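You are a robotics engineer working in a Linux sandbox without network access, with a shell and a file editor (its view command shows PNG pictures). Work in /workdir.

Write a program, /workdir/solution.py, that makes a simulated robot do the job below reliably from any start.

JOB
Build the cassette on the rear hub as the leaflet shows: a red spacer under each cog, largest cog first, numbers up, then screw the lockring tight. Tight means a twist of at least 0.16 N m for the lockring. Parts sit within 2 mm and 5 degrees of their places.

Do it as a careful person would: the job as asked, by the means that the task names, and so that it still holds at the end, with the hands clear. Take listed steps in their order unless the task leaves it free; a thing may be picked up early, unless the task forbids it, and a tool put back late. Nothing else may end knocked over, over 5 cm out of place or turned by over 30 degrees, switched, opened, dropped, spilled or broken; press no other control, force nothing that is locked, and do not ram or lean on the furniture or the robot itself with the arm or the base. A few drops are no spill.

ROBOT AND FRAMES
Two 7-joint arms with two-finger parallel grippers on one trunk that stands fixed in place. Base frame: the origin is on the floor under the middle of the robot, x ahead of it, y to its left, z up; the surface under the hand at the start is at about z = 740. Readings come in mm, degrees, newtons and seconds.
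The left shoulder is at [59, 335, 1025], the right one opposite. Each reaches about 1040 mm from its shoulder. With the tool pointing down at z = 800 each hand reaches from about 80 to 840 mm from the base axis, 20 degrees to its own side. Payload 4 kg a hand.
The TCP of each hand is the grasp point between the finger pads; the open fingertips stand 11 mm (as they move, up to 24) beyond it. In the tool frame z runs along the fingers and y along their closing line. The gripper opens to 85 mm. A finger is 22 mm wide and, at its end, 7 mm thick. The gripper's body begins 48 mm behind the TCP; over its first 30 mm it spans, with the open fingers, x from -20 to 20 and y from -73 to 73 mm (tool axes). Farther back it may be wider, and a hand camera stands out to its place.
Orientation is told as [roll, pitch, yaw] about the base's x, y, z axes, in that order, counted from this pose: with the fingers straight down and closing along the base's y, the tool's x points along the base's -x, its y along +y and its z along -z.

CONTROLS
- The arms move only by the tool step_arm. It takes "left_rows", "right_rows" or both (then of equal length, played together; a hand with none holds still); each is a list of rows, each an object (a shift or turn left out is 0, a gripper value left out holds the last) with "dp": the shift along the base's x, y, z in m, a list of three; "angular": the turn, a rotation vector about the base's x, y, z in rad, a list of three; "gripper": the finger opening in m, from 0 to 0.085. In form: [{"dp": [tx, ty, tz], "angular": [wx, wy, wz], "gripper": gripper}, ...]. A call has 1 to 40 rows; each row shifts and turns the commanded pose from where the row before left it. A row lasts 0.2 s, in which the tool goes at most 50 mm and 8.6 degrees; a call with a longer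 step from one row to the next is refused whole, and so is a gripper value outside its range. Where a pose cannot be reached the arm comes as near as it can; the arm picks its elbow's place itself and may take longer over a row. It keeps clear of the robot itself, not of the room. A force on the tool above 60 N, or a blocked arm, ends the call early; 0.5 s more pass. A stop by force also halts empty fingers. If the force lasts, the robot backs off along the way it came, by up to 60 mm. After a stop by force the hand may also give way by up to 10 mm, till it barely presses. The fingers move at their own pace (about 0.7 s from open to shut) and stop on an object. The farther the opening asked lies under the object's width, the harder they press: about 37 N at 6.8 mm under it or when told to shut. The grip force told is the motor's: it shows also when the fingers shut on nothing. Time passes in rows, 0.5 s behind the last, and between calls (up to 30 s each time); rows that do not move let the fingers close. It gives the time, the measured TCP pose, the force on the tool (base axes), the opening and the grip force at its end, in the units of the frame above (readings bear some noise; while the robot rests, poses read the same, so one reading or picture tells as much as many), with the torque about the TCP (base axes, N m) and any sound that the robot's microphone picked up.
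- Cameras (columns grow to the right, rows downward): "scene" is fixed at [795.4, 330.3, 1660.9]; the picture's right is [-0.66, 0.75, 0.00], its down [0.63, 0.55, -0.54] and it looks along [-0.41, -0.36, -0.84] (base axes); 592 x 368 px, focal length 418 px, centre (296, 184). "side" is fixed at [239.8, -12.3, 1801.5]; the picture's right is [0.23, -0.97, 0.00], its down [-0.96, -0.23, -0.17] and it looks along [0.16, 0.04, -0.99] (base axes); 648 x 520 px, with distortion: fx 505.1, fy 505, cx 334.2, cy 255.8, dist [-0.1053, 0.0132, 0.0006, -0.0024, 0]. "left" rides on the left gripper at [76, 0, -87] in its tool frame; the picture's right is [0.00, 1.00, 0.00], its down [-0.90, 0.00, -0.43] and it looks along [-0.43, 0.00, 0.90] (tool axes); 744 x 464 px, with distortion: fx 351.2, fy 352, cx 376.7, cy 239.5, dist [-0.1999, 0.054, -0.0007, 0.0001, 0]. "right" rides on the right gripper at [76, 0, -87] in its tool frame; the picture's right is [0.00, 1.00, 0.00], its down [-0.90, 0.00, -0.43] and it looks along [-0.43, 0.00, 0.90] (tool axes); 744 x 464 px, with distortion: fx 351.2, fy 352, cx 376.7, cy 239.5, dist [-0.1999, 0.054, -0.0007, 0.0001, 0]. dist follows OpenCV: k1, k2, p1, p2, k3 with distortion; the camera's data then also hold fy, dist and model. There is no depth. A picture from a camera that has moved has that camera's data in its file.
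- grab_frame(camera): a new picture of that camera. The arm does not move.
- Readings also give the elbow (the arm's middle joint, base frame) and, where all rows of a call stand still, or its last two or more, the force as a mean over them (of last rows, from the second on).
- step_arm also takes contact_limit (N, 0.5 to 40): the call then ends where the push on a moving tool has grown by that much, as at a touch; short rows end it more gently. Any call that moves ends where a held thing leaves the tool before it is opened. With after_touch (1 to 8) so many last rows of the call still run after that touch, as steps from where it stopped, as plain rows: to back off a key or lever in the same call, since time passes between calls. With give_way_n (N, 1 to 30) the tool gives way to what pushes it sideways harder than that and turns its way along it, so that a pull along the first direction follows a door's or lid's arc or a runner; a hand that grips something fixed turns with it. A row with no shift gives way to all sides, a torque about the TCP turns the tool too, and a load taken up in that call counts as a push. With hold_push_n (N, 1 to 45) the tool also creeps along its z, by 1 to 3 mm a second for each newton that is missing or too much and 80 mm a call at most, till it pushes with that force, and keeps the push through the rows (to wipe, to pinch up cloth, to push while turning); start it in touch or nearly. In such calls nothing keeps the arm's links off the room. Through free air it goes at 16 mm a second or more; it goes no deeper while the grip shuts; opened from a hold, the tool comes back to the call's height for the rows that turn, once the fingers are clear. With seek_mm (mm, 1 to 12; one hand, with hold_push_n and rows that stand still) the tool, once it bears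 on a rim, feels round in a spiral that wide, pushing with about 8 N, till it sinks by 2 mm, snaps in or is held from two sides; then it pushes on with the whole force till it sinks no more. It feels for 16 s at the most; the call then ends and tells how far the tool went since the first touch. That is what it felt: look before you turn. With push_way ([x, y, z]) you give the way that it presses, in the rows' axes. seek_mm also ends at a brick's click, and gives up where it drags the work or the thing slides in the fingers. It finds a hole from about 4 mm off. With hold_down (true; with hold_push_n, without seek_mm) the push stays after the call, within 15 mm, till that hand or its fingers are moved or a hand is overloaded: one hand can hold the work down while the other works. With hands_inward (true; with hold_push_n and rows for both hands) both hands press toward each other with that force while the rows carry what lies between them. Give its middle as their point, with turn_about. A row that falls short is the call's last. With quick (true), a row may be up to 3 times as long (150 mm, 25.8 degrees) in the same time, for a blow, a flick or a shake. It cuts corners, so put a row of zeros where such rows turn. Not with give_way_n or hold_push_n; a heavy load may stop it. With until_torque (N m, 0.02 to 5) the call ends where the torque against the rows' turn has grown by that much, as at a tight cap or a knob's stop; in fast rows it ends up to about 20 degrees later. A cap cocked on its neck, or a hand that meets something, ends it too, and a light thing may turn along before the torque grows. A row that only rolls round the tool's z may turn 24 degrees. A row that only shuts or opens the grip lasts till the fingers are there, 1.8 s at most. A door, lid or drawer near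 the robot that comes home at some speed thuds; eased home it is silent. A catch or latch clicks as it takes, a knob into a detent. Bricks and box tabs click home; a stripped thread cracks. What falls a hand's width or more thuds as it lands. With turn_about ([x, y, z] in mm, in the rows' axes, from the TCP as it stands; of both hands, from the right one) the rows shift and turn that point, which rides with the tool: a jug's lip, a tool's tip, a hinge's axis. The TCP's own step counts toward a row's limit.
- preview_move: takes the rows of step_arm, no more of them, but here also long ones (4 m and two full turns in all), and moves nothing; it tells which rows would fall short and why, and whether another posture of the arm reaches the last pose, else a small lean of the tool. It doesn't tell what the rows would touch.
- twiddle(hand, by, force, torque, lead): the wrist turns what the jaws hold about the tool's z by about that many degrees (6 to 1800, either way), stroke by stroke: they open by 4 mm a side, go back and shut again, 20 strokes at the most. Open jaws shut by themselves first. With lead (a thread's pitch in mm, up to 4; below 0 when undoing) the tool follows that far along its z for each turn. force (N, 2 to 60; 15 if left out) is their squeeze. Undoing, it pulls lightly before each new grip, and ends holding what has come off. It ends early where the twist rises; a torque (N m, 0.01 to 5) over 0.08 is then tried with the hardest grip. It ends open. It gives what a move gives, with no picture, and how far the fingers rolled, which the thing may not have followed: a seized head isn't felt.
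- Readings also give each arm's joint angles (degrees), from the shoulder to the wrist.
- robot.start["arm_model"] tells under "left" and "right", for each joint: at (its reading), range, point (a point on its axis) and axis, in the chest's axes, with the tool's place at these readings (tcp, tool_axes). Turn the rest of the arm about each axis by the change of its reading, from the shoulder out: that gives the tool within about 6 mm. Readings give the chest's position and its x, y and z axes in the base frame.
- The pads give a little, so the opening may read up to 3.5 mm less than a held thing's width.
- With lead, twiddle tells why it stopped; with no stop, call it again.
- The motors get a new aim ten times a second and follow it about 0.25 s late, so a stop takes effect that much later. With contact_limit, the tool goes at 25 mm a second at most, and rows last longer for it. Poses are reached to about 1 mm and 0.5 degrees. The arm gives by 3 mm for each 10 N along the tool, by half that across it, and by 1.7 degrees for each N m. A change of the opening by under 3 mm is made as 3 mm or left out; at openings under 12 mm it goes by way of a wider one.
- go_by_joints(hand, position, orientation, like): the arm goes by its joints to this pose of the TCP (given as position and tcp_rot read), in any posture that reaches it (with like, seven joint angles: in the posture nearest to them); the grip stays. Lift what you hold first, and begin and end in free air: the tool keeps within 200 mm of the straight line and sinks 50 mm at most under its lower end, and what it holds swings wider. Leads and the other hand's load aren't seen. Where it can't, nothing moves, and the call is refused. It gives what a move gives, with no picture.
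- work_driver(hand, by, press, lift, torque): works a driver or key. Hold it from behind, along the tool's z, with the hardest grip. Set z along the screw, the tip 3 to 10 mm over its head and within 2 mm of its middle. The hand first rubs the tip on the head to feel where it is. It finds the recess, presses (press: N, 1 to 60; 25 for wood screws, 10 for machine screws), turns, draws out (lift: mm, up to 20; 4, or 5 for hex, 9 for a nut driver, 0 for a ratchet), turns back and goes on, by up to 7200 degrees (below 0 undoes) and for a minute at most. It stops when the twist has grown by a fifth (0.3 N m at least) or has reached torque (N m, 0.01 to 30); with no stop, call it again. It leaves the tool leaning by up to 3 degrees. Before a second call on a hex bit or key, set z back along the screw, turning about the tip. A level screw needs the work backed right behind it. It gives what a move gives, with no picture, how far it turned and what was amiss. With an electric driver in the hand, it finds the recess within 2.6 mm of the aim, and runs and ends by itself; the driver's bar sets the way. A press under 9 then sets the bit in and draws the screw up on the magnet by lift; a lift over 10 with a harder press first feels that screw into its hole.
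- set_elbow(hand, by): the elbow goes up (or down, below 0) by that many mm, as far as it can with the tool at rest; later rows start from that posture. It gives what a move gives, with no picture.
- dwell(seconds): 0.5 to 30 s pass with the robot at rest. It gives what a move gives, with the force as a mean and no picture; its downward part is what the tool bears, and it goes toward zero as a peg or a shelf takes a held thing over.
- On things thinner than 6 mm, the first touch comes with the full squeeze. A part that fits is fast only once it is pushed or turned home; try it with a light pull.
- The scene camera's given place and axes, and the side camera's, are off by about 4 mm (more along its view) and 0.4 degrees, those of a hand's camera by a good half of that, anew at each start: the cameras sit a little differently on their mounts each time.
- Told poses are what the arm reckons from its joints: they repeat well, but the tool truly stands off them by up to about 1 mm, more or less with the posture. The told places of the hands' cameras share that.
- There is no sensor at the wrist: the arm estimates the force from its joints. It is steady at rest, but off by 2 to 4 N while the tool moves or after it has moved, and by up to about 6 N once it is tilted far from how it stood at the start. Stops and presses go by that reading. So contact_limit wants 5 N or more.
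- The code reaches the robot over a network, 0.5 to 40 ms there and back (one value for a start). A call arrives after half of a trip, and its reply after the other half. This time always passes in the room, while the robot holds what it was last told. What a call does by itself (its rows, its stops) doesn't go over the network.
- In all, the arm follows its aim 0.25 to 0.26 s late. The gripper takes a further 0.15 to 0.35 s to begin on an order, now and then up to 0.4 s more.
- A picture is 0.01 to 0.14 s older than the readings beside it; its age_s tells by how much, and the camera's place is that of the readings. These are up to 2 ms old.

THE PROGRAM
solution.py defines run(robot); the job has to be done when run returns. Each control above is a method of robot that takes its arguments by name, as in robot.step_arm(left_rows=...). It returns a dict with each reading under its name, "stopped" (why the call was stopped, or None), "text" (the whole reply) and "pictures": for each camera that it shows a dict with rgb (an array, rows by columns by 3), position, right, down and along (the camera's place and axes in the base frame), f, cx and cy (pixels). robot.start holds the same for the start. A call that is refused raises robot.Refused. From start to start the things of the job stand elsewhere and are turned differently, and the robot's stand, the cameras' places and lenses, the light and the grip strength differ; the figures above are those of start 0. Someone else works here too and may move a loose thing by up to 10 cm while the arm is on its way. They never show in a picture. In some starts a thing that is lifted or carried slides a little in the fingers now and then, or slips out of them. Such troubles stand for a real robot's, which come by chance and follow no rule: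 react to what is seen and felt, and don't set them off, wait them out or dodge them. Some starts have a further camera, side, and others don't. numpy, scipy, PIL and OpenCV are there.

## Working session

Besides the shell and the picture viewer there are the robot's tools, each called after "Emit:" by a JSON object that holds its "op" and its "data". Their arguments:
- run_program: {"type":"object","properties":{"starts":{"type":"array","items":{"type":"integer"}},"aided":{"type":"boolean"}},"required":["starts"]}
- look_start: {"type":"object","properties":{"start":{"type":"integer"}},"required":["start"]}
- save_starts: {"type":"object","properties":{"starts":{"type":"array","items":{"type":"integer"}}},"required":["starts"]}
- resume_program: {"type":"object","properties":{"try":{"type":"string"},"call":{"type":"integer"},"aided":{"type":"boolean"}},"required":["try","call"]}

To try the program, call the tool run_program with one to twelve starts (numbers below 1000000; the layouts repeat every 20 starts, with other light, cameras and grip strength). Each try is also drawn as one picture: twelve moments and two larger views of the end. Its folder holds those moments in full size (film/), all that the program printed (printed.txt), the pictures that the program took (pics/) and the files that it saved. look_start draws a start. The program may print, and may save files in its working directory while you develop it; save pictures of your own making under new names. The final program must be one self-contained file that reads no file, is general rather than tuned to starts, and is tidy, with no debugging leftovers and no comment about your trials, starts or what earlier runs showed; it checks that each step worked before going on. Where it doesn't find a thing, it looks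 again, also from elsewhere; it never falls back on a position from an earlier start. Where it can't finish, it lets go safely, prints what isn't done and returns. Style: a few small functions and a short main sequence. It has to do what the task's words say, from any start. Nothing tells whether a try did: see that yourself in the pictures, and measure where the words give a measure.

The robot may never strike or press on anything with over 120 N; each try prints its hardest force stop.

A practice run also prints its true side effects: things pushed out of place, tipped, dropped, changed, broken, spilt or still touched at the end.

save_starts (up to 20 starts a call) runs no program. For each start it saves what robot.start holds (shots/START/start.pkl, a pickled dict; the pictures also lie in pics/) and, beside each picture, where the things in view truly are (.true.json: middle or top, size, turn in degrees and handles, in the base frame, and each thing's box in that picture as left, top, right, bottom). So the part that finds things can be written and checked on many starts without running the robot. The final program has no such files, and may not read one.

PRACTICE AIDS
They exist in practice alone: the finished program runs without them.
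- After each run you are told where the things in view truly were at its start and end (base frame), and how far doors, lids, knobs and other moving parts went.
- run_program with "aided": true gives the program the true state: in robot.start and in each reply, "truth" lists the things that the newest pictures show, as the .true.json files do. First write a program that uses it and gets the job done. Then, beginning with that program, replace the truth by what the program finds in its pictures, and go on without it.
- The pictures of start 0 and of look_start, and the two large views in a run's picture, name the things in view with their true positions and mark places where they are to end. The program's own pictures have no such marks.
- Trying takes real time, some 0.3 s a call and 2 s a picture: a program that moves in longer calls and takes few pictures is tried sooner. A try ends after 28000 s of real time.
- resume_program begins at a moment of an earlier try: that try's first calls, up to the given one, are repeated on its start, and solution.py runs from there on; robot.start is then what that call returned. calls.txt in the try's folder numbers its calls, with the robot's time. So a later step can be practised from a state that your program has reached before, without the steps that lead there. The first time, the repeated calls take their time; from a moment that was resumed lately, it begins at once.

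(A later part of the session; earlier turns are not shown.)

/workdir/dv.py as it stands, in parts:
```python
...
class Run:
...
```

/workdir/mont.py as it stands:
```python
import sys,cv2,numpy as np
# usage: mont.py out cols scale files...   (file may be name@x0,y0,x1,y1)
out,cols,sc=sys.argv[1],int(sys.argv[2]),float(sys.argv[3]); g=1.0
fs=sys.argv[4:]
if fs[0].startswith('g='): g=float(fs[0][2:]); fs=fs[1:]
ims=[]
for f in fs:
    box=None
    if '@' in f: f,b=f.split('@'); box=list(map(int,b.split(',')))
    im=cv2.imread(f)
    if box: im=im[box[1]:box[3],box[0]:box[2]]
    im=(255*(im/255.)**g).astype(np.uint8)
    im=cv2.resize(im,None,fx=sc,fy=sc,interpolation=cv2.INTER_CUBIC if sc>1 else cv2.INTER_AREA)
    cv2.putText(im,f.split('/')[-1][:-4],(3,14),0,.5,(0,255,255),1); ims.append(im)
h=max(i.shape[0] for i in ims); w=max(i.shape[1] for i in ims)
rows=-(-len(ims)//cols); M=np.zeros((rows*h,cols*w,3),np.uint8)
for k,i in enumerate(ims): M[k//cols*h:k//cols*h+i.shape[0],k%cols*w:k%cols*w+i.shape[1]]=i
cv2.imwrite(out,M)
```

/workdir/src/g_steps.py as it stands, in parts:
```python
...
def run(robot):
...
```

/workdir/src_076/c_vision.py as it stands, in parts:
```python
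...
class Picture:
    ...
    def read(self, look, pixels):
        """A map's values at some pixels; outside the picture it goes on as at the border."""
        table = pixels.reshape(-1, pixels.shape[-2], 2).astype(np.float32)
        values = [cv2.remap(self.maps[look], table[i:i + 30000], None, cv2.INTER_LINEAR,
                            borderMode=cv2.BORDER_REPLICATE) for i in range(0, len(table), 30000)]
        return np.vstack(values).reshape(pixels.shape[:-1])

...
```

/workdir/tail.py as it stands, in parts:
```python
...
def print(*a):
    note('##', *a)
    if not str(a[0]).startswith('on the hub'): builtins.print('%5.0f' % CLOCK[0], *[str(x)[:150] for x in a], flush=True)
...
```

Emit:
{"op": "run_program", "data": {"starts": [316,314,301,307,310,304], "aided": true}}

```text
start 316: the program ran to its end; ended at 2831 s after 1507 calls; force stops 0; side effects: none; picture: runs/077_start316/film.png
truly, at the start (base frame, mm): cassette spacer middle [424.0, 207.0, 755.0], turned -90.0 degrees; twenty-one-tooth cog middle [620.0, 186.0, 761.0], turned -90.0 degrees; cassette spacer middle [424.0, 138.0, 755.0], turned -90.0 degrees; nineteen-tooth cog middle [685.0, 90.0, 761.0], turned -90.0 degrees; cassette spacer middle [424.0, 69.0, 755.0], turned -90.0 degrees; seventeen-tooth cog middle [685.0, -88.0, 761.0], turned -90.0 degrees; cassette spacer middle [424.0, 0.0, 755.0], turned -90.0 degrees; sixteen-tooth cog middle [618.0, -190.0, 761.0], turned -90.0 degrees; cassette spacer middle [424.0, -69.0, 755.0], turned -90.0 degrees; fifteen-tooth cog middle [508.0, 198.0, 761.0], turned -90.0 degrees; cassette spacer middle [424.0, -138.0, 755.0], turned -90.0 degrees; fourteen-tooth cog middle [512.0, 103.0, 761.0], turned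 -90.0 degrees; cassette spacer middle [424.0, -207.0, 755.0], turned -90.0 degrees; thirteen-tooth cog middle [512.0, -103.0, 761.0], turned -90.0 degrees; cassette spacer middle [492.0, 0.0, 755.0], turned -90.0 degrees; twelve-tooth cog middle [508.0, -198.0, 761.0], turned -90.0 degrees
truly, at the end (base frame, mm): cassette spacer middle [575.0, 0.0, 862.0], turned -140.0 degrees; twenty-one-tooth cog middle [575.0, 0.0, 856.0], turned -90.0 degrees; cassette spacer middle [575.0, 0.0, 871.0], turned -93.0 degrees; nineteen-tooth cog middle [575.0, 1.0, 860.0], turned -89.0 degrees; cassette spacer middle [575.0, 0.0, 880.0], turned -89.0 degrees; seventeen-tooth cog middle [575.0, 0.0, 864.0], turned -89.0 degrees; cassette spacer middle [575.0, 0.0, 884.0], turned -91.0 degrees; sixteen-tooth cog middle [575.0, 0.0, 869.0], turned -90.0 degrees; cassette spacer middle [575.0, 0.0, 875.0], turned -88.0 degrees; fifteen-tooth cog middle [575.0, 1.0, 873.0], turned -89.0 degrees; cassette spacer middle [575.0, 0.0, 867.0], turned -84.0 degrees; fourteen-tooth cog middle [575.0, 0.0, 878.0], turned -90.0 degrees; cassette spacer middle [575.0, 0.0, 858.0], turned -129.0 degrees; thirteen-tooth cog middle [575.0, 0.0, 882.0], turned -92.0 degrees; cassette spacer middle [575.0, 0.0, 853.0], turned -90.0 degrees; twelve-tooth cog middle [575.0, 0.0, 887.0], turned -90.0 degrees
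  203 spacer 2: DROPPED at [-151. -207.   -1.]
  327 spacer 3: DROPPED at [-1.  1. 44.]
  517 spacer 5: DROPPED at [-0. -0. 45.]
  545 15T cog: DROPPED at [-68. 197. -48.]
  898 15T cog: it slipped out of the fingers
 1233 15T cog: it slipped out of the fingers
 2345 15T cog: it slipped out of the fingers
 2430 14T cog: DROPPED at [-63. 102. -24.]
 2599 12T cog: DROPPED at [ -37. -110.   43.]
 2826 The cassette is built and the lockring is tight.
sim 2831 s, real 7998 s, 311 pictures {'step_arm': 7241, 'grab_frame': 554, 'go_by_joints': 33, 'preview_move': 32}

start 314: the program ran to its end; ended at 929 s after 652 calls; force stops 0; side effects: none; picture: runs/077_start314/film.png
truly, at the start (base frame, mm): cassette spacer middle [324.0, 207.0, 755.0], turned -90.0 degrees; twenty-one-tooth cog middle [520.0, 186.0, 761.0], turned -90.0 degrees; cassette spacer middle [324.0, 138.0, 755.0], turned -90.0 degrees; nineteen-tooth cog middle [585.0, 90.0, 761.0], turned -90.0 degrees; cassette spacer middle [324.0, 69.0, 755.0], turned -90.0 degrees; seventeen-tooth cog middle [585.0, -88.0, 761.0], turned -90.0 degrees; cassette spacer middle [324.0, 0.0, 755.0], turned -90.0 degrees; sixteen-tooth cog middle [518.0, -190.0, 761.0], turned -90.0 degrees; cassette spacer middle [324.0, -69.0, 755.0], turned -90.0 degrees; fifteen-tooth cog middle [408.0, 198.0, 761.0], turned -90.0 degrees; cassette spacer middle [324.0, -138.0, 755.0], turned -90.0 degrees; fourteen-tooth cog middle [412.0, 103.0, 761.0], turned -90.0 degrees; cassette spacer middle [324.0, -207.0, 755.0], turned -90.0 degrees; thirteen-tooth cog middle [412.0, -103.0, 761.0], turned -90.0 degrees; cassette spacer middle [392.0, 0.0, 755.0], turned -90.0 degrees; twelve-tooth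 cog middle [408.0, -198.0, 761.0], turned -90.0 degrees
truly, at the end (base frame, mm): cassette spacer middle [475.0, 0.0, 862.0], turned -91.0 degrees; twenty-one-tooth cog middle [475.0, 0.0, 856.0], turned -89.0 degrees; cassette spacer middle [475.0, 0.0, 871.0], turned -87.0 degrees; nineteen-tooth cog middle [475.0, 0.0, 860.0], turned -90.0 degrees; cassette spacer middle [475.0, 0.0, 880.0], turned -93.0 degrees; seventeen-tooth cog middle [475.0, 0.0, 864.0], turned -90.0 degrees; cassette spacer middle [475.0, 0.0, 884.0], turned -88.0 degrees; sixteen-tooth cog middle [475.0, 0.0, 869.0], turned -90.0 degrees; cassette spacer middle [475.0, 0.0, 875.0], turned -88.0 degrees; fifteen-tooth cog middle [475.0, 0.0, 873.0], turned -89.0 degrees; cassette spacer middle [475.0, 0.0, 867.0], turned -84.0 degrees; fourteen-tooth cog middle [475.0, 0.0, 878.0], turned -90.0 degrees; cassette spacer middle [475.0, 0.0, 858.0], turned -96.0 degrees; thirteen-tooth cog middle [475.0, 0.0, 882.0], turned -90.0 degrees; cassette spacer middle [475.0, 0.0, 853.0], turned -92.0 degrees; twelve-tooth cog middle [475.0, 0.0, 887.0], turned -90.0 degrees
  115 spacer 1: DROPPED at [-84.   0.  -1.]
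  231 spacer 2: DROPPED at [-0. -1. 39.]
  413 spacer 4: DROPPED at [ 0. -0. 45.]
  591 15T cog: DROPPED at [-30.  87.  45.]
  700 14T cog: it is not where it was seen
  918 lockring: DROPPED at [ 3. -1. 66.]
  924 The cassette is built and the lockring is tight.
sim 929 s, real 2576 s, 122 pictures {'step_arm': 2137, 'grab_frame': 348, 'go_by_joints': 20, 'preview_move': 25}

start 301: the program ran to its end; ended at 774 s after 585 calls; force stops 0; side effects: none; picture: runs/077_start301/film.png
truly, at the start (base frame, mm): cassette spacer middle [424.0, 257.0, 755.0], turned -90.0 degrees; twenty-one-tooth cog middle [620.0, 236.0, 761.0], turned -90.0 degrees; cassette spacer middle [424.0, 188.0, 755.0], turned -90.0 degrees; nineteen-tooth cog middle [685.0, 140.0, 761.0], turned -90.0 degrees; cassette spacer middle [424.0, 119.0, 755.0], turned -90.0 degrees; seventeen-tooth cog middle [685.0, -38.0, 761.0], turned -90.0 degrees; cassette spacer middle [424.0, 50.0, 755.0], turned -90.0 degrees; sixteen-tooth cog middle [618.0, -140.0, 761.0], turned -90.0 degrees; cassette spacer middle [423.0, -19.0, 755.0], turned -90.0 degrees; fifteen-tooth cog middle [508.0, 250.0, 761.0], turned -87.0 degrees; cassette spacer middle [424.0, -88.0, 755.0], turned -90.0 degrees; fourteen-tooth cog middle [512.0, 153.0, 761.0], turned -90.0 degrees; cassette spacer middle [424.0, -157.0, 755.0], turned -90.0 degrees; thirteen-tooth cog middle [512.0, -53.0, 761.0], turned -90.0 degrees; cassette spacer middle [492.0, 50.0, 755.0], turned -90.0 degrees; twelve-tooth cog middle [508.0, -148.0, 761.0], turned -90.0 degrees
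truly, at the end (base frame, mm): cassette spacer middle [575.0, 50.0, 858.0], turned -93.0 degrees; twenty-one-tooth cog middle [575.0, 50.0, 856.0], turned -90.0 degrees; cassette spacer middle [575.0, 50.0, 867.0], turned -88.0 degrees; nineteen-tooth cog middle [575.0, 51.0, 860.0], turned -90.0 degrees; cassette spacer middle [575.0, 50.0, 880.0], turned -89.0 degrees; seventeen-tooth cog middle [575.0, 51.0, 864.0], turned -90.0 degrees; cassette spacer middle [575.0, 50.0, 884.0], turned -89.0 degrees; sixteen-tooth cog middle [575.0, 50.0, 869.0], turned -90.0 degrees; cassette spacer middle [575.0, 50.0, 875.0], turned -92.0 degrees; fifteen-tooth cog middle [575.0, 50.0, 873.0], turned -91.0 degrees; cassette spacer middle [575.0, 50.0, 871.0], turned -90.0 degrees; fourteen-tooth cog middle [575.0, 51.0, 878.0], turned -91.0 degrees; cassette spacer middle [575.0, 50.0, 862.0], turned -88.0 degrees; thirteen-tooth cog middle [575.0, 50.0, 882.0], turned -90.0 degrees; cassette spacer middle [575.0, 50.0, 853.0], turned -90.0 degrees; twelve-tooth cog middle [575.0, 50.0, 887.0], turned -90.0 degrees
  222 19T cog: it slipped out of the fingers
  715 lockring: DROPPED at [25.  1. 62.]
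  769 The cassette is built and the lockring is tight.
sim 774 s, real 2303 s, 105 pictures {'step_arm': 1959, 'grab_frame': 266, 'go_by_joints': 9, 'preview_move': 24}

start 307: the program ran to its end; ended at 782 s after 602 calls; force stops 0; side effects: none; picture: runs/077_start307/film.png
truly, at the start (base frame, mm): cassette spacer middle [374.0, 307.0, 755.0], turned -90.0 degrees; twenty-one-tooth cog middle [570.0, 286.0, 761.0], turned -90.0 degrees; cassette spacer middle [374.0, 238.0, 755.0], turned -90.0 degrees; nineteen-tooth cog middle [635.0, 190.0, 761.0], turned -90.0 degrees; cassette spacer middle [374.0, 169.0, 755.0], turned -90.0 degrees; seventeen-tooth cog middle [635.0, 12.0, 761.0], turned -90.0 degrees; cassette spacer middle [374.0, 100.0, 755.0], turned -90.0 degrees; sixteen-tooth cog middle [568.0, -90.0, 761.0], turned -90.0 degrees; cassette spacer middle [374.0, 31.0, 755.0], turned -90.0 degrees; fifteen-tooth cog middle [458.0, 298.0, 761.0], turned -90.0 degrees; cassette spacer middle [374.0, -38.0, 755.0], turned -90.0 degrees; fourteen-tooth cog middle [462.0, 203.0, 761.0], turned -90.0 degrees; cassette spacer middle [374.0, -107.0, 755.0], turned -90.0 degrees; thirteen-tooth cog middle [462.0, -3.0, 761.0], turned -90.0 degrees; cassette spacer middle [442.0, 100.0, 755.0], turned -90.0 degrees; twelve-tooth cog middle [458.0, -98.0, 761.0], turned -90.0 degrees
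truly, at the end (base frame, mm): cassette spacer middle [525.0, 100.0, 862.0], turned -91.0 degrees; twenty-one-tooth cog middle [525.0, 100.0, 856.0], turned -89.0 degrees; cassette spacer middle [525.0, 100.0, 871.0], turned 126.0 degrees; nineteen-tooth cog middle [525.0, 100.0, 860.0], turned -90.0 degrees; cassette spacer middle [525.0, 100.0, 880.0], turned -89.0 degrees; seventeen-tooth cog middle [525.0, 100.0, 864.0], turned -90.0 degrees; cassette spacer middle [525.0, 100.0, 884.0], turned -91.0 degrees; sixteen-tooth cog middle [525.0, 100.0, 869.0], turned -89.0 degrees; cassette spacer middle [525.0, 100.0, 875.0], turned -90.0 degrees; fifteen-tooth cog middle [525.0, 100.0, 873.0], turned -90.0 degrees; cassette spacer middle [525.0, 100.0, 867.0], turned -87.0 degrees; fourteen-tooth cog middle [525.0, 100.0, 878.0], turned -90.0 degrees; cassette spacer middle [525.0, 100.0, 858.0], turned -82.0 degrees; thirteen-tooth cog middle [525.0, 100.0, 882.0], turned -90.0 degrees; cassette spacer middle [525.0, 100.0, 853.0], turned -90.0 degrees; twelve-tooth cog middle [525.0, 100.0, 887.0], turned -90.0 degrees
  184 spacer 2: DROPPED at [-0. -1. 40.]
  442 spacer 5: DROPPED at [-50.  45.  46.]
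  687 12T cog: DROPPED at [ -67. -198.  -43.]
  777 The cassette is built and the lockring is tight.
sim 782 s, real 2287 s, 109 pictures {'step_arm': 1899, 'go_by_joints': 22, 'grab_frame': 287, 'preview_move': 42}

start 310: the program ran to its end; ended at 1608 s after 990 calls; force stops 0; side effects: none; picture: runs/077_start310/film.png
truly, at the start (base frame, mm): cassette spacer middle [474.0, 157.0, 755.0], turned -90.0 degrees; twenty-one-tooth cog middle [670.0, 136.0, 761.0], turned -90.0 degrees; cassette spacer middle [474.0, 88.0, 755.0], turned -90.0 degrees; nineteen-tooth cog middle [735.0, 40.0, 761.0], turned -90.0 degrees; cassette spacer middle [474.0, 19.0, 755.0], turned -90.0 degrees; seventeen-tooth cog middle [735.0, -138.0, 761.0], turned -90.0 degrees; cassette spacer middle [474.0, -50.0, 755.0], turned -90.0 degrees; sixteen-tooth cog middle [668.0, -240.0, 761.0], turned -90.0 degrees; cassette spacer middle [474.0, -119.0, 755.0], turned -90.0 degrees; fifteen-tooth cog middle [558.0, 148.0, 761.0], turned -90.0 degrees; cassette spacer middle [474.0, -188.0, 755.0], turned -90.0 degrees; fourteen-tooth cog middle [562.0, 53.0, 761.0], turned -90.0 degrees; cassette spacer middle [474.0, -257.0, 755.0], turned -90.0 degrees; thirteen-tooth cog middle [562.0, -153.0, 761.0], turned -90.0 degrees; cassette spacer middle [542.0, -50.0, 755.0], turned -90.0 degrees; twelve-tooth cog middle [558.0, -248.0, 761.0], turned -90.0 degrees
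truly, at the end (base frame, mm): cassette spacer middle [625.0, -50.0, 862.0], turned -91.0 degrees; twenty-one-tooth cog middle [625.0, -50.0, 856.0], turned -90.0 degrees; cassette spacer middle [625.0, -50.0, 871.0], turned -89.0 degrees; nineteen-tooth cog middle [625.0, -50.0, 860.0], turned -90.0 degrees; cassette spacer middle [625.0, -50.0, 880.0], turned -89.0 degrees; seventeen-tooth cog middle [625.0, -50.0, 864.0], turned -90.0 degrees; cassette spacer middle [625.0, -50.0, 884.0], turned -70.0 degrees; sixteen-tooth cog middle [625.0, -50.0, 869.0], turned -90.0 degrees; cassette spacer middle [625.0, -50.0, 875.0], turned -93.0 degrees; fifteen-tooth cog middle [625.0, -50.0, 873.0], turned -89.0 degrees; cassette spacer middle [625.0, -50.0, 867.0], turned -88.0 degrees; fourteen-tooth cog middle [625.0, -50.0, 878.0], turned -90.0 degrees; cassette spacer middle [625.0, -50.0, 858.0], turned -90.0 degrees; thirteen-tooth cog middle [625.0, -50.0, 882.0], turned -90.0 degrees; cassette spacer middle [625.0, -50.0, 853.0], turned -89.0 degrees; twelve-tooth cog middle [625.0, -50.0, 887.0], turned -90.0 degrees
  512 spacer 6: DROPPED at [-151.  -69.  -24.]
  572 14T cog: DROPPED at [-63. 103.  -1.]
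  746 spacer 8: DROPPED at [-151.   -1.   22.]
  768 spacer 8: the grasp missed
  798 spacer 8: the grasp missed
  875 12T cog: DROPPED at [ 0. -0. 42.]
  928 lockring: DROPPED at [102.  -0. -46.]
  986 lockring: the grasp missed
 1047 lockring: the grasp missed
 1095 lockring: the grasp missed
 1154 lockring: the grasp missed
 1219 lockring: the grasp missed
 1279 lockring: the grasp missed
 1347 lockring: the grasp missed
 1406 lockring: the grasp missed
 1472 lockring: the grasp missed
 1530 lockring: the grasp missed
 1596 lockring: the grasp missed
 1603 Stopped (the lockring could not be put on). Not done: lockring, tightening.
sim 1608 s, real 4300 s, 180 pictures {'step_arm': 3605, 'go_by_joints': 104, 'grab_frame': 413, 'preview_move': 118}

start 304: the program ran to its end; ended at 760 s after 563 calls; force stops 0; side effects: none; picture: runs/077_start304/film.png
truly, at the start (base frame, mm): cassette spacer middle [274.0, 157.0, 755.0], turned -90.0 degrees; twenty-one-tooth cog middle [470.0, 136.0, 761.0], turned -90.0 degrees; cassette spacer middle [274.0, 88.0, 755.0], turned -90.0 degrees; nineteen-tooth cog middle [535.0, 40.0, 761.0], turned -90.0 degrees; cassette spacer middle [274.0, 19.0, 755.0], turned -90.0 degrees; seventeen-tooth cog middle [535.0, -138.0, 761.0], turned -90.0 degrees; cassette spacer middle [274.0, -50.0, 755.0], turned -90.0 degrees; sixteen-tooth cog middle [468.0, -240.0, 761.0], turned -90.0 degrees; cassette spacer middle [274.0, -119.0, 755.0], turned -90.0 degrees; fifteen-tooth cog middle [358.0, 148.0, 761.0], turned -90.0 degrees; cassette spacer middle [274.0, -188.0, 755.0], turned -90.0 degrees; fourteen-tooth cog middle [363.0, 53.0, 761.0], turned -91.0 degrees; cassette spacer middle [274.0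, -257.0, 755.0], turned -90.0 degrees; thirteen-tooth cog middle [362.0, -153.0, 761.0], turned -90.0 degrees; cassette spacer middle [342.0, -50.0, 755.0], turned -90.0 degrees; twelve-tooth cog middle [358.0, -248.0, 761.0], turned -90.0 degrees
truly, at the end (base frame, mm): cassette spacer middle [425.0, -50.0, 862.0], turned -90.0 degrees; twenty-one-tooth cog middle [425.0, -50.0, 856.0], turned -91.0 degrees; cassette spacer middle [425.0, -50.0, 871.0], turned -88.0 degrees; nineteen-tooth cog middle [425.0, -49.0, 860.0], turned -89.0 degrees; cassette spacer middle [425.0, -50.0, 880.0], turned -91.0 degrees; seventeen-tooth cog middle [425.0, -50.0, 864.0], turned -89.0 degrees; cassette spacer middle [425.0, -50.0, 884.0], turned -91.0 degrees; sixteen-tooth cog middle [425.0, -50.0, 869.0], turned -90.0 degrees; cassette spacer middle [425.0, -50.0, 875.0], turned -91.0 degrees; fifteen-tooth cog middle [425.0, -50.0, 873.0], turned -90.0 degrees; cassette spacer middle [425.0, -50.0, 867.0], turned -91.0 degrees; fourteen-tooth cog middle [425.0, -50.0, 878.0], turned -90.0 degrees; cassette spacer middle [425.0, -50.0, 858.0], turned -93.0 degrees; thirteen-tooth cog middle [425.0, -50.0, 882.0], turned -90.0 degrees; cassette spacer middle [425.0, -50.0, 853.0], turned -91.0 degrees; twelve-tooth cog middle [425.0, -49.0, 887.0], turned -91.0 degrees
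  185 spacer 2: DROPPED at [-147. -211. -105.]
  409 16T cog: DROPPED at [  43. -190.  -48.]
  751 lockring: DROPPED at [ 0.  3. 66.]
  755 The cassette is built and the lockring is tight.
sim 760 s, real 2184 s, 98 pictures {'step_arm': 1873, 'grab_frame': 230, 'go_by_joints': 22, 'preview_move': 21}
```

```bash
cd /workdir; grep -A400 "lockring: DROPPED" runs/077_start310/log.txt | grep -E "plan|examine|picked|found|preview" | head -34 | cut -c1-175; python - <<'E'
exec(open('dv.py').read())
R=Run('077_start310')
import re
ns=[int(l.split()[1][1:]) for l in R.log if 'examine lockring' in l]
print(ns)
import subprocess; subprocess.run(['python','mont.py','v/a.png','2','0.9','g=0.7']+[R.files[n-k] for n in (ns[1],ns[-1]) for k in (2,1)])
E
```

```text
  951 p117 found lockring [695.2, -42.9, 751.1]/[-40.9, -31.5, 5.5] 0.91
  951 p117 plan left [690.7, -28.4, 785.7]/[53.7, -40.7, -135.6] width 39.7 firm True cost 98.07
  966 p119 examine lockring [696.9, -44.4, 748.7]/[-0.0, -0.0, 0.3] 0.66 [0.8089778423309326, 0.4454670548439026] TRUE cassette  [625.0, -50.0, 853.0] -89.0 0
  966 p119 plan left [698.6, -34.6, 769.7]/[-0.0, 30.0, 80.3] width 39.7 firm True cost 48.51
  984 p119 picked [700.8, -33.0, 773.8]/[-0.2, 29.8, 80.4] 25.9 [0.2, 1.0, 6.7]
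 1013 p123 found lockring [696.3, -48.0, 751.0]/[-43.5, -32.3, 6.6] 0.93
 1013 p123 plan left [691.9, -33.3, 788.2]/[56.7, -41.3, -137.9] width 39.7 firm True cost 120.45
 1027 p125 examine lockring [698.1, -50.2, 748.5]/[-0.0, -0.0, 0.3] 0.68 [0.8534291982650757, 0.4987109899520874] TRUE cassette  [625.0, -50.0, 853.0] -89.0 0
 1027 p125 preview left hand would fall short: row 10 (row 10: joint 4 at its end (1 is at the shoulder); short by 34.0 mm and 3.0 degrees; another posture of the arm reaches 
 1027 p125 plan left [699.8, -40.4, 769.7]/[-0.0, 30.0, 80.3] width 39.7 firm True cost 85.86
 1045 p125 picked [701.3, -39.4, 775.2]/[-0.2, 30.1, 80.5] 26.5 [-0.5, -1.8, 3.8]
 1072 p129 found lockring [701.6, -55.6, 740.4]/[-18.8, -9.3, -3.7] 0.84
 1072 p129 plan left [702.3, -41.5, 774.8]/[-17.9, 45.6, 63.6] width 39.7 firm True cost 85.59
 1080 p131 examine lockring [699.4, -52.6, 748.6]/[0.0, 0.0, 0.7] 0.79 [0.7604625225067139, 0.7627753615379333] TRUE cassette  [625.0, -50.0, 853.0] -89.0 0
 1080 p131 preview left hand would fall short: row 4 (row 4: joint 4 at its end (1 is at the shoulder); short by 44.0 mm and 4.0 degrees; another posture of the arm reaches th
 1080 p131 preview left hand would fall short: row 4, 5 (row 4: joint 4 at its end (1 is at the shoulder); short by 61.0 mm and 7.0 degrees; another posture of the arm reaches
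 1080 p131 plan left [701.0, -42.8, 769.7]/[0.0, 30.0, 80.7] width 39.7 firm True cost 103.96
 1092 p131 picked [707.4, -41.9, 773.8]/[-1.8, 29.9, 80.3] 28.8 [-1.2, 0.6, 5.6]
 1122 p135 found lockring [704.8, -55.4, 750.9]/[-46.4, -35.1, 7.9] 0.89
 1122 p135 plan left [701.9, -38.0, 797.1]/[-69.7, 44.5, 26.5] width 39.7 firm True cost 146.16
 1131 p137 examine lockring [706.9, -58.2, 748.7]/[-0.0, 0.0, 0.4] 0.67 [0.7659995555877686, 0.5553432703018188] TRUE cassette  [625.0, -50.0, 853.0] -89.0 0
 1140 p137 preview left hand would fall short: row 5, 6 (row 5: joint 4 at its end (1 is at the shoulder); short by 57.0 mm and 5.0 degrees; another posture of the arm reaches
 1140 p137 preview left hand would fall short: row 6, 7 (row 6: joint 4 at its end (1 is at the shoulder); short by 87.0 mm and 10.0 degrees; another posture of the arm reache
 1140 p137 preview left hand would fall short: row 9, 10 (row 9: joint 4 at its end (1 is at the shoulder); short by 86.0 mm and 10.0 degrees; another posture of the arm reach
 1140 p137 plan left [708.5, -48.4, 769.7]/[0.0, -30.0, -99.6] width 39.7 firm True cost 107.58
 1153 p137 picked [711.5, -49.3, 774.9]/[1.3, -30.1, -100.1] 50.4 [-1.7, 0.3, 2.4]
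 1190 p141 found lockring [704.4, -55.4, 750.5]/[-52.0, -24.5, 19.0] 0.88
 1190 p141 preview left hand would fall short: row 15 (row 15: the arm is stretched; short by 6.0 mm and 2.0 degrees; no clear posture reaches the last pose from here; it does
 1190 p141 plan left [699.4, -38.2, 798.7]/[-72.4, 56.1, 32.6] width 39.7 firm True cost 181.82
 1200 p143 examine lockring [706.5, -58.2, 749.1]/[-0.0, -0.0, 0.6] 0.67 [0.7628123164176941, 0.561224102973938] TRUE cassette  [625.0, -50.0, 853.0] -89.0 0
 1209 p143 preview left hand would fall short: row 5, 6 (row 5: joint 4 at its end (1 is at the shoulder); short by 57.0 mm and 5.0 degrees; another posture of the arm reaches
 1209 p143 preview left hand would fall short: row 6, 7 (row 6: joint 4 at its end (1 is at the shoulder); short by 87.0 mm and 10.0 degrees; another posture of the arm reache
 1209 p143 preview left hand would fall short: row 5, 6 (row 5: joint 4 at its end (1 is at the shoulder); short by 83.0 mm and 10.0 degrees; another posture of the arm reache
 1209 p143 plan left [708.1, -48.5, 769.7]/[-0.0, 30.0, 80.6] width 39.7 firm True cost 112.8
[113, 119, 125, 131, 137, 143, 149, 155, 161, 167, 173, 179]
```

View /workdir/v/a.png

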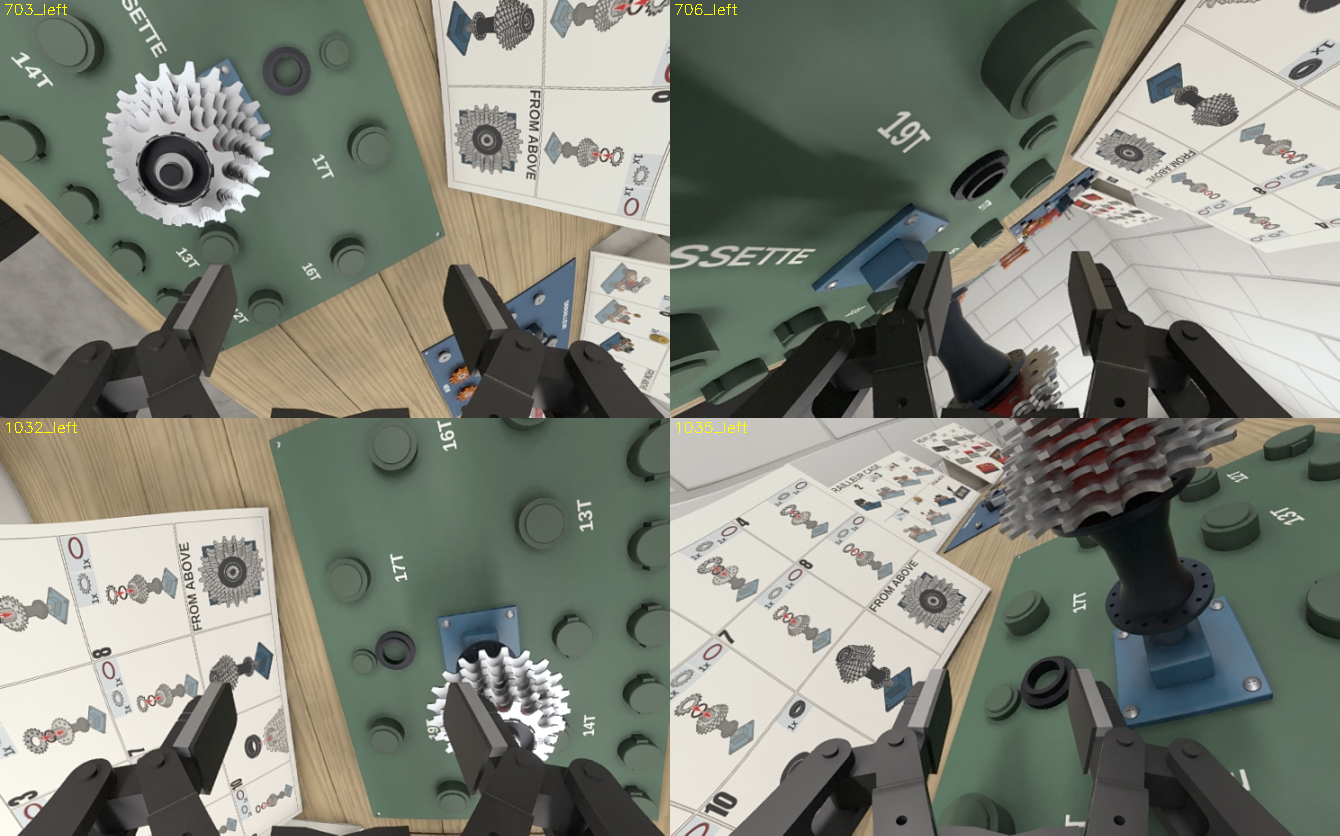

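```bash
cd /workdir; grep -A2000 "15T cog: DROPPED" runs/077_start316/log.txt | grep -E "examine|picked|found|##|meeting|taken|seen |steered|hanging" | awk '$1<2400' | cut -c1-150 | sed 's/15T cog//' | head -70
```

```text
  545 p66 ## : DROPPED at [-68. 197. -48.]
  549 p68 hanging None 0.43
  556 p69 hanging None 0.42
  563 p70 found  [506.9, 196.0, 762.5]/[0.5, 0.1, 0.2] 0.79
  569 p72 examine  [508.3, 197.1, 762.5]/[-0.0, 0.0, 0.2] 0.98 [0.9903300404548645, 0.9688204526901245] TRUE fifteen-t [508.0, 198.0, 761.0] -9
  576 p72 picked [508.0, 196.8, 771.7]/[0.0, -0.1, 47.7] 64.8 [-1.3, 0.4, -0.6]
  590 p74 seen -1.41 [0.1, -0.3, -2.8]/[-0.9, -0.6, -0.3]
  607 p75 seen -1.36 [0.4, -0.7, -2.8]/[0.4, -1.1, -1.1]
  613 p76 seen -0.25 [0.3, -0.6, -4.0]/[0.3, -1.1, -0.3]
  630 p77 seen -0.51 [0.9, -0.8, -3.7]/[-1.9, -0.8, -0.7]
  635 p78 seen -0.94 [1.2, -0.2, -3.3]/[-2.3, 0.6, -0.2]
  652 p79 seen -1.0 [0.5, -1.2, -3.2]/[-6.7, 0.7, -3.3]
  661 p81 seen -1.82 [0.1, -0.2, -2.4]/[-9.4, -0.8, 0.1]
  671 p83 seen -4.5 [1.5, -2.1, 0.3]/[-0.8, 0.5, 0.1]
  677 p84 seen -4.31 [1.5, -1.1, 0.1]/[-1.8, -0.1, -0.2]
  692 p86 hanging [0.5, -2.6, -2.1]/[-8.1, 0.3, -0.2] 0.98
  712 p86 steered [0.2, -0.7, -2.5]/[0.2, 0.2, 177.6] [-0.8, 0.0, 4.8] None
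  719 p88 hanging [0.5, -2.3, -2.3]/[0.2, 0.1, -0.7] 0.98
  740 p88 steered [-0.1, -0.8, -2.2]/[0.4, -0.1, -150.6] [-1.7, -1.1, 6.0] None
  748 p90 hanging [0.4, -2.0, -2.0]/[-0.6, -0.0, -0.7] 0.96
  768 p90 steered [-0.0, -1.5, -2.3]/[0.1, 0.1, -179.6] [-2.9, -0.8, 5.6] None
  777 p92 hanging [0.7, -2.3, -2.5]/[0.5, 0.6, -0.8] 0.97
  798 p92 steered [0.7, -1.5, -1.9]/[0.3, -0.2, -129.2] [-1.0, -0.9, 4.9] None
  808 p94 hanging [0.4, -2.8, -2.1]/[-0.2, 0.3, -1.2] 0.96
  826 p94 steered [-0.1, -2.2, -2.5]/[0.2, 0.4, 119.6] [-3.4, 0.2, 6.3] None
  833 p96 hanging [0.6, -2.7, -2.6]/[0.3, 0.2, -0.8] 0.97
  854 p96 steered [0.1, -0.6, -1.9]/[0.3, -0.0, -141.8] [-0.4, -0.2, 5.7] None
  872 p98 found  [576.3, -5.3, 890.9]/[-0.1, 0.5, -1.7] 0.96
  880 p100 examine  [574.7, -3.7, 892.3]/[0.0, 0.0, -1.8] 0.72 [0.52398681640625, 0.9090759754180908] TRUE fifteen-t [575.0, -4.0, 891.0] -92.0
  887 p100 picked [575.0, -3.2, 900.4]/[-0.2, 0.4, -13.6] 64.8 [0.0, 0.4, 1.6]
  898 p101 ## : it slipped out of the fingers
  902 p103 hanging None 0.38
  909 p104 hanging None 0.43
  925 p106 found  [676.9, -46.8, 754.8]/[-17.8, -3.1, -2.8] 0.84
  932 p108 examine  [677.4, -46.9, 756.3]/[-16.1, -2.3, -3.0] 0.98 [0.9827910661697388, 0.9711610674858093] TRUE fifteen-t [678.0, -48.0, 755.0
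  942 p108 picked [677.8, -47.7, 764.9]/[0.3, 3.7, -87.3] 64.8 [1.8, 0.5, 1.4]
  946 p109 meeting [470.0, 0.0, 1060.0]/[90.0, 0.0, -169.5] [470.1, 17.6, 1058.1]/[-32.6, -78.9, 111.0] [468.5, 10.0, 1059.5]/[84.1, 83.9, 163.1]
  964 p109 taken [470.5, 18.3, 1057.2]/[-32.4, -79.0, 111.1] [470.2, 0.3, 1059.8]/[90.3, 0.1, -169.7] 64.8 [1.6, -0.8, 0.0]
 1001 p112 seen -1.86 [1.4, -1.1, -2.3]/[0.4, -0.3, -0.1]
 1018 p113 seen -1.7 [5.5, -1.0, -2.5]/[11.9, 9.9, -0.4]
 1030 p115 seen -3.4 [-0.5, 0.5, -0.8]/[-0.2, -0.4, -0.0]
 1035 p116 seen -3.33 [0.5, 0.2, -0.9]/[-0.1, -0.5, 0.1]
 1050 p118 hanging [-0.2, -4.1, -2.9]/[32.9, 0.6, -1.9] 0.86
 1070 p118 steered [0.2, -1.8, -2.5]/[0.4, 0.3, -179.1] [-3.1, -1.6, 5.0] None
 1078 p120 hanging [0.5, -2.8, -2.8]/[0.2, -0.6, 1.1] 0.95
 1096 p120 steered [0.3, -1.8, -2.3]/[-0.2, 0.1, 105.9] [-1.8, -1.6, 5.9] None
 1102 p122 hanging [0.6, -2.5, -2.9]/[0.6, -0.3, -0.4] 0.97
 1121 p122 steered [0.2, -1.5, -2.3]/[-0.1, 0.6, 155.5] [0.4, -1.5, 5.7] None
 1128 p124 hanging [0.0, -2.5, -2.1]/[-0.2, -0.8, -0.4] 0.97
 1145 p124 steered [1.0, -2.2, -2.4]/[-0.5, 0.2, 74.6] [-1.2, -2.5, 5.5] None
 1151 p126 hanging [0.3, -3.0, -2.6]/[-0.2, -0.6, -0.1] 0.96
 1168 p126 steered [0.4, -2.0, -2.2]/[-0.4, 0.3, 72.9] [-2.0, -1.0, 5.3] None
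 1173 p128 hanging [0.3, -2.9, -2.3]/[-0.3, -0.5, -0.3] 0.96
 1190 p128 steered [0.0, -2.3, -2.4]/[-0.5, 0.2, 61.7] [-0.8, -2.3, 6.3] None
 1206 p130 found  [576.4, -4.3, 890.7]/[-0.7, -0.8, -0.4] 0.96
 1214 p132 examine  [574.5, -2.9, 893.1]/[-0.0, 0.0, -0.6] 0.74 [0.5804306268692017, 0.8926304578781128] TRUE fifteen-t [575.0, -3.0, 892.0] -9
 1221 p132 picked [574.5, -3.6, 900.8]/[0.5, -0.1, -48.4] 64.8 [1.5, -0.5, 1.1]
 1233 p133 ## : it slipped out of the fingers
 1237 p135 hanging None 0.37
 1244 p136 hanging None 0.36
 1253 p137 found  [502.9, 222.0, 757.6]/[-24.7, -13.6, -16.9] 0.64
 1262 p139 examine  [504.5, 224.4, 754.9]/[-27.1, -2.9, 4.5] 0.91 [0.8216935992240906, 0.9899746179580688] TRUE fifteen-t [505.0, 223.0, 756.0]
 1270 p139 picked [504.0, 228.2, 765.0]/[0.0, 26.9, 99.8] 64.8 [-3.7, 3.2, 6.1]
 1286 p141 seen -0.92 [0.4, -1.9, -3.3]/[-0.6, 0.4, -0.1]
 1303 p142 seen -0.99 [0.4, -1.7, -3.2]/[-0.9, 1.7, -0.9]
 1308 p143 seen -1.27 [-0.2, 0.3, -2.9]/[-1.2, 0.2, -0.3]
 1325 p144 seen -1.83 [-0.3, 0.5, -2.4]/[-9.6, -0.1, 0.0]
 1334 p146 seen -2.47 [0.2, -0.4, -1.7]/[-0.1, 1.8, -0.4]
 1351 p147 seen -1.86 [2.8, -1.4, -2.3]/[-5.4, 8.6, -0.8]
 1361 p149 seen -5.86 [-0.4, -0.0, 1.7]/[-0.3, 0.1, -0.1]
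```

```bash
cd /workdir; awk '$1>=505 && $1<=546' runs/077_start316/log.txt | cut -c1-140; grep -A2000 "15T cog: DROPPED" runs/077_start316/log.txt | grep -E "##|down|seated" | awk '$1>2200 && $1<2480' | cut -c1-120; python - <<'E'
exec(open('dv.py').read())
R=Run('077_start316')
import subprocess; subprocess.run(['python','mont.py','v/a.png','2','1.6','g=0.7']+[R.files[n-1]+'@180,120,560,400' for n in (63,64,68,87)])
E
```

```text
  509 p62 picked [424.4, 137.5, 769.5]/[-0.1, -0.2, -0.4] 40.8 [0.4, 2.6, 0.2]
  517 p62 ## spacer 5: DROPPED at [-0. -0. 45.]
  518 p63 cap [574.6, 0.1, 890.4]/[-0.0, 0.0, 0.3] 1.0
  518 p63 seated [-0.9, -1.0, 7.6]/[-12.6, -14.4, 1.6] 0.92
  526 p63 pressed -21.68 [-0.1, 0.5, -0.3]
  530 p64 cap [574.7, 0.1, 890.4]/[-0.0, 0.0, 0.3] 0.97
  530 p64 seated [0.0, -0.2, 2.5]/[-3.0, 1.1, -0.0] 0.27
  530 p64 ## on the hub: spacer 5
  530 p64 plan left [506.5, 196.3, 770.8]/[0.3, 0.1, 12.4] width 64.78 firm True cost 3.31
  535 p66 examine 15T cog [507.6, 197.8, 761.9]/[0.0, -0.0, 0.4] 0.96 [0.9602517485618591, 0.9646726250648499] TRUE fifteen-t [508.0, 198.0,
  535 p66 number 15T cog [0.22, 0.92] 0
  535 p66 number 15T cog [0.5, 0.9] 0
  535 p66 plan left [507.6, 197.8, 769.8]/[0.0, -0.0, 12.4] width 64.78 firm True cost 3.28
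  541 p66 picked [507.9, 197.7, 770.4]/[0.3, -0.2, 12.6] 64.8 [-0.4, 0.3, 0.1]
  545 p66 ## 15T cog: DROPPED at [-68. 197. -48.]
 2207 p230 seated None 0.22
 2233 p232 seated None 0.24
 2256 p234 seated None 0.22
 2293 p236 seated None 0.24
 2345 p246 ## 15T cog: it slipped out of the fingers
 2352 p247 seated None 0.2
 2380 p249 seated [-0.3, 0.2, -0.2]/[0.0, 0.1, -1.0] 0.81
 2380 p249 ## on the hub: 15T cog
 2406 p252 down 7.61 [0.1, -0.3, -11.0]/[-0.1, 0.4, 0.2]
 2411 p253 seated [0.3, -0.0, 0.4]/[-0.9, -0.3, 0.0] 0.61
 2411 p253 ## on the hub: spacer 6
 2430 p255 ## 14T cog: DROPPED at [-63. 102. -24.]
 2432 p256 seated None 0.22
 2474 p263 down 4.07 [-0.1, -0.0, -8.3]/[-0.1, -0.1, 0.2]
```

View /workdir/v/a.png

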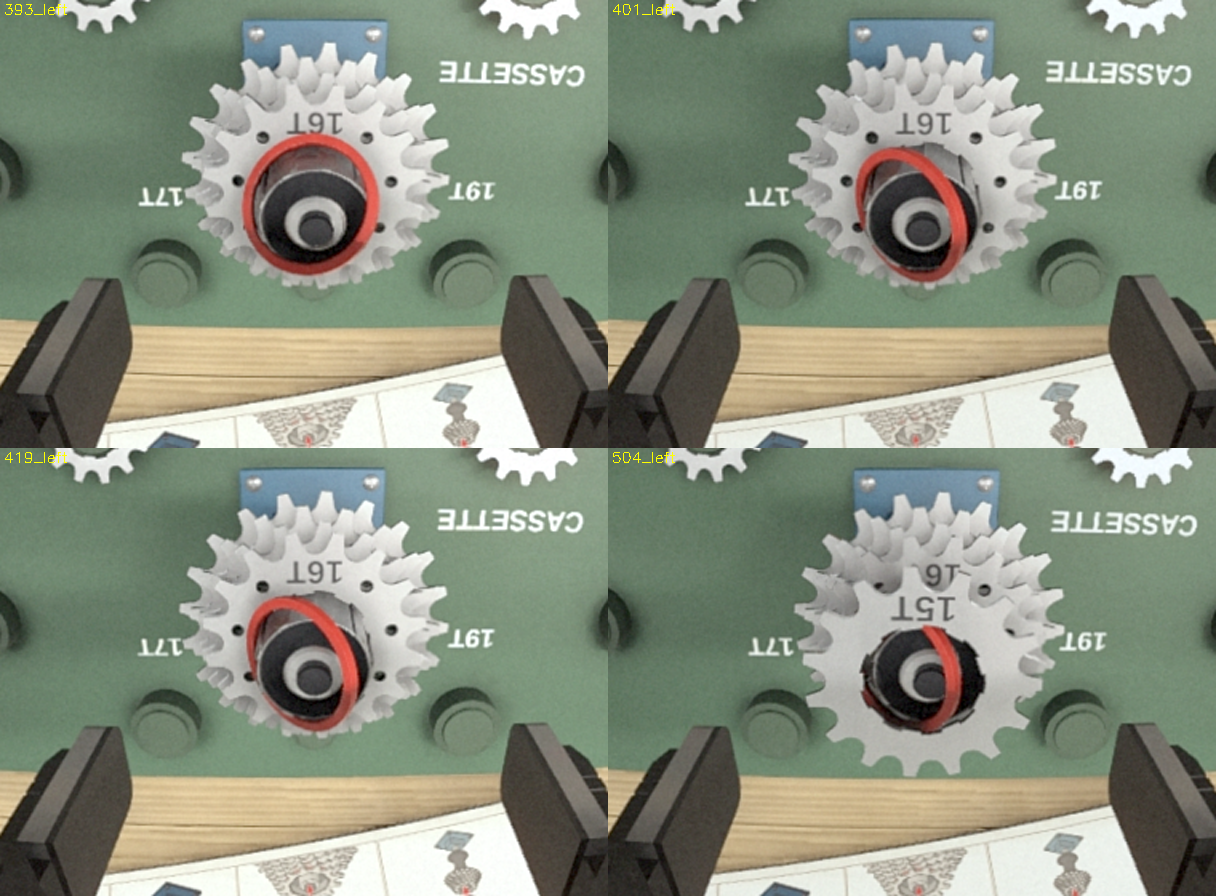

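```bash
cd /workdir; python - <<'E'
import glob,re,json,numpy as np,collections
S=collections.defaultdict(list); P=[]
for d in sorted(glob.glob('runs/06[0148]*')+glob.glob('runs/07[467]*')):
    try: L=open(d+'/log.txt').read().split('\n')
    except: continue
    buf=[]
    for l in L:
        if ' on the hub: ' in l:
            name=l.split('on the hub: ')[1]; se=[x for x in buf if ' seated ' in x]
            m=float(se[-1].split()[-1]); S[name].append((m,d[5:]))
            if 'cog' not in name:
                for x in se:
                    g=re.search(r'seated (\[.*?\])/(\[.*?\]) (\S+)',x)
                    if g and float(g[3])>.45 and np.hypot(*json.loads(g[2])[:2])>5: P.append((d[5:],name,x[6:80],[y[6:40] for y in buf if 'pressed' in y or '##' in y][:3]))
            buf=[]
        else: buf.append(l)
for k,v in S.items():
    if 'cog' not in k: print(k,len(v),sorted(v)[:3],np.median([a for a,b in v]))
for p in P: print(p)
E
```

```text
spacer 1 64 [(0.45, '068_start2882'), (0.46, '076_start4105'), (0.47, '068_start2754')] 0.53
spacer 2 63 [(0.56, '077_start307'), (0.57, '060_start400'), (0.57, '060_start414')] 0.58
spacer 3 63 [(0.56, '074_start3231'), (0.57, '060_start401'), (0.57, '061_start409')] 0.58
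spacer 4 63 [(0.57, '061_start412'), (0.58, '060_start401'), (0.58, '061_start413')] 0.59
spacer 5 63 [(0.27, '077_start316'), (0.58, '061_start409'), (0.58, '061_start413')] 0.6
spacer 6 63 [(0.6, '076_start4147'), (0.6, '077_start314'), (0.61, '060_start407')] 0.62
spacer 7 63 [(0.67, '068_start2754'), (0.68, '060_start403'), (0.68, '060_start408')] 0.7
spacer 8 63 [(0.79, '061_start413'), (0.8, '061_start410'), (0.81, '061_start433')] 0.83
lockring 62 [(0.61, '077_start301'), (0.63, '074_start3063'), (0.64, '074_start3126')] 0.7
('060_start405', 'spacer 6', 'p64 seated [0.3, -0.1, 4.8]/[5.6, 0.2, 0.0] 0.72', ['p64 pressed -17.38 [0.9, -0.1, 3.9'])
('060_start407', 'spacer 7', 'p74 seated [-0.0, -0.2, 4.4]/[0.0, -10.5, -0.0] 0.92', ['p74 pressed -12.97 [-0.1, -0.5, 0.'])
('068_start2882', 'spacer 7', 'p71 seated [0.0, 0.3, 4.2]/[-5.0, -7.6, 0.3] 0.94', ['p71 pressed -12.48 [1.5, 0.4, 4.5]'])
('074_start3063', 'spacer 5', 'p51 seated [0.3, 0.1, 5.0]/[-6.1, -0.0, 0.0] 0.61', ['p51 pressed -21.48 [0.4, -0.6, 3.8'])
('074_start3084', 'spacer 3', 'p36 seated [0.3, -0.0, 7.2]/[-5.6, -0.1, 0.0] 0.59', ['p36 pressed -30.58 [0.4, -0.2, 3.1'])
('074_start3084', 'spacer 7', 'p73 seated [0.3, 0.1, 1.9]/[-5.4, 1.2, -0.1] 0.76', ['p73 pressed -12.48 [0.1, 0.0, 1.4]'])
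('074_start3231', 'spacer 3', 'p35 seated [0.2, 0.1, 4.3]/[-5.1, 0.3, -0.0] 0.59', ['p35 pressed -30.58 [-0.7, -1.8, 3.'])
('076_start3273', 'spacer 4', 'p48 seated [0.3, 0.1, 5.1]/[-5.1, 0.6, -0.0] 0.61', ['p48 pressed -26.68 [0.0, 2.8, 2.1]'])
('076_start3273', 'spacer 6', 'p65 seated [0.4, 0.1, 4.1]/[-5.0, -0.1, 0.0] 0.68', ['p65 pressed -17.68 [0.2, 3.2, 4.5]'])
('076_start4294', 'spacer 4', 'p43 seated [0.2, 0.1, 5.0]/[-5.1, -0.7, 0.0] 0.61', ['p43 pressed -25.68 [0.8, -0.7, 3.5'])
('077_start301', 'lockring', 'p104 seated [0.1, -0.9, -3.2]/[1.9, 6.6, 0.0] 0.57', ['p97 ## lockring: DROPPED at [25.  ', 'p104 pressed 3.47 [0.5, 0.4, 3.1]'])
('077_start301', 'lockring', 'p105 seated [0.2, -1.0, -3.5]/[1.1, 7.0, 0.0] 0.61', ['p97 ## lockring: DROPPED at [25.  ', 'p104 pressed 3.47 [0.5, 0.4, 3.1]'])
('077_start304', 'spacer 6', 'p70 seated [0.5, 0.1, 5.4]/[-5.2, 0.1, -0.0] 0.73', ['p70 pressed -17.78 [-0.6, 0.3, -0.'])
('077_start316', 'spacer 2', 'p33 seated [0.3, 0.0, 5.7]/[-4.9, 1.1, -0.0] 0.58', ['p26 ## spacer 2: DROPPED at [-151.', 'p33 pressed -35.27 [-1.0, 0.2, 8.6'])
('077_start316', 'spacer 5', 'p63 seated [-0.9, -1.0, 7.6]/[-12.6, -14.4, 1.6] 0.92', ['p62 ## spacer 5: DROPPED at [-0. -', 'p63 pressed -21.68 [-0.1, 0.5, -0.'])
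```

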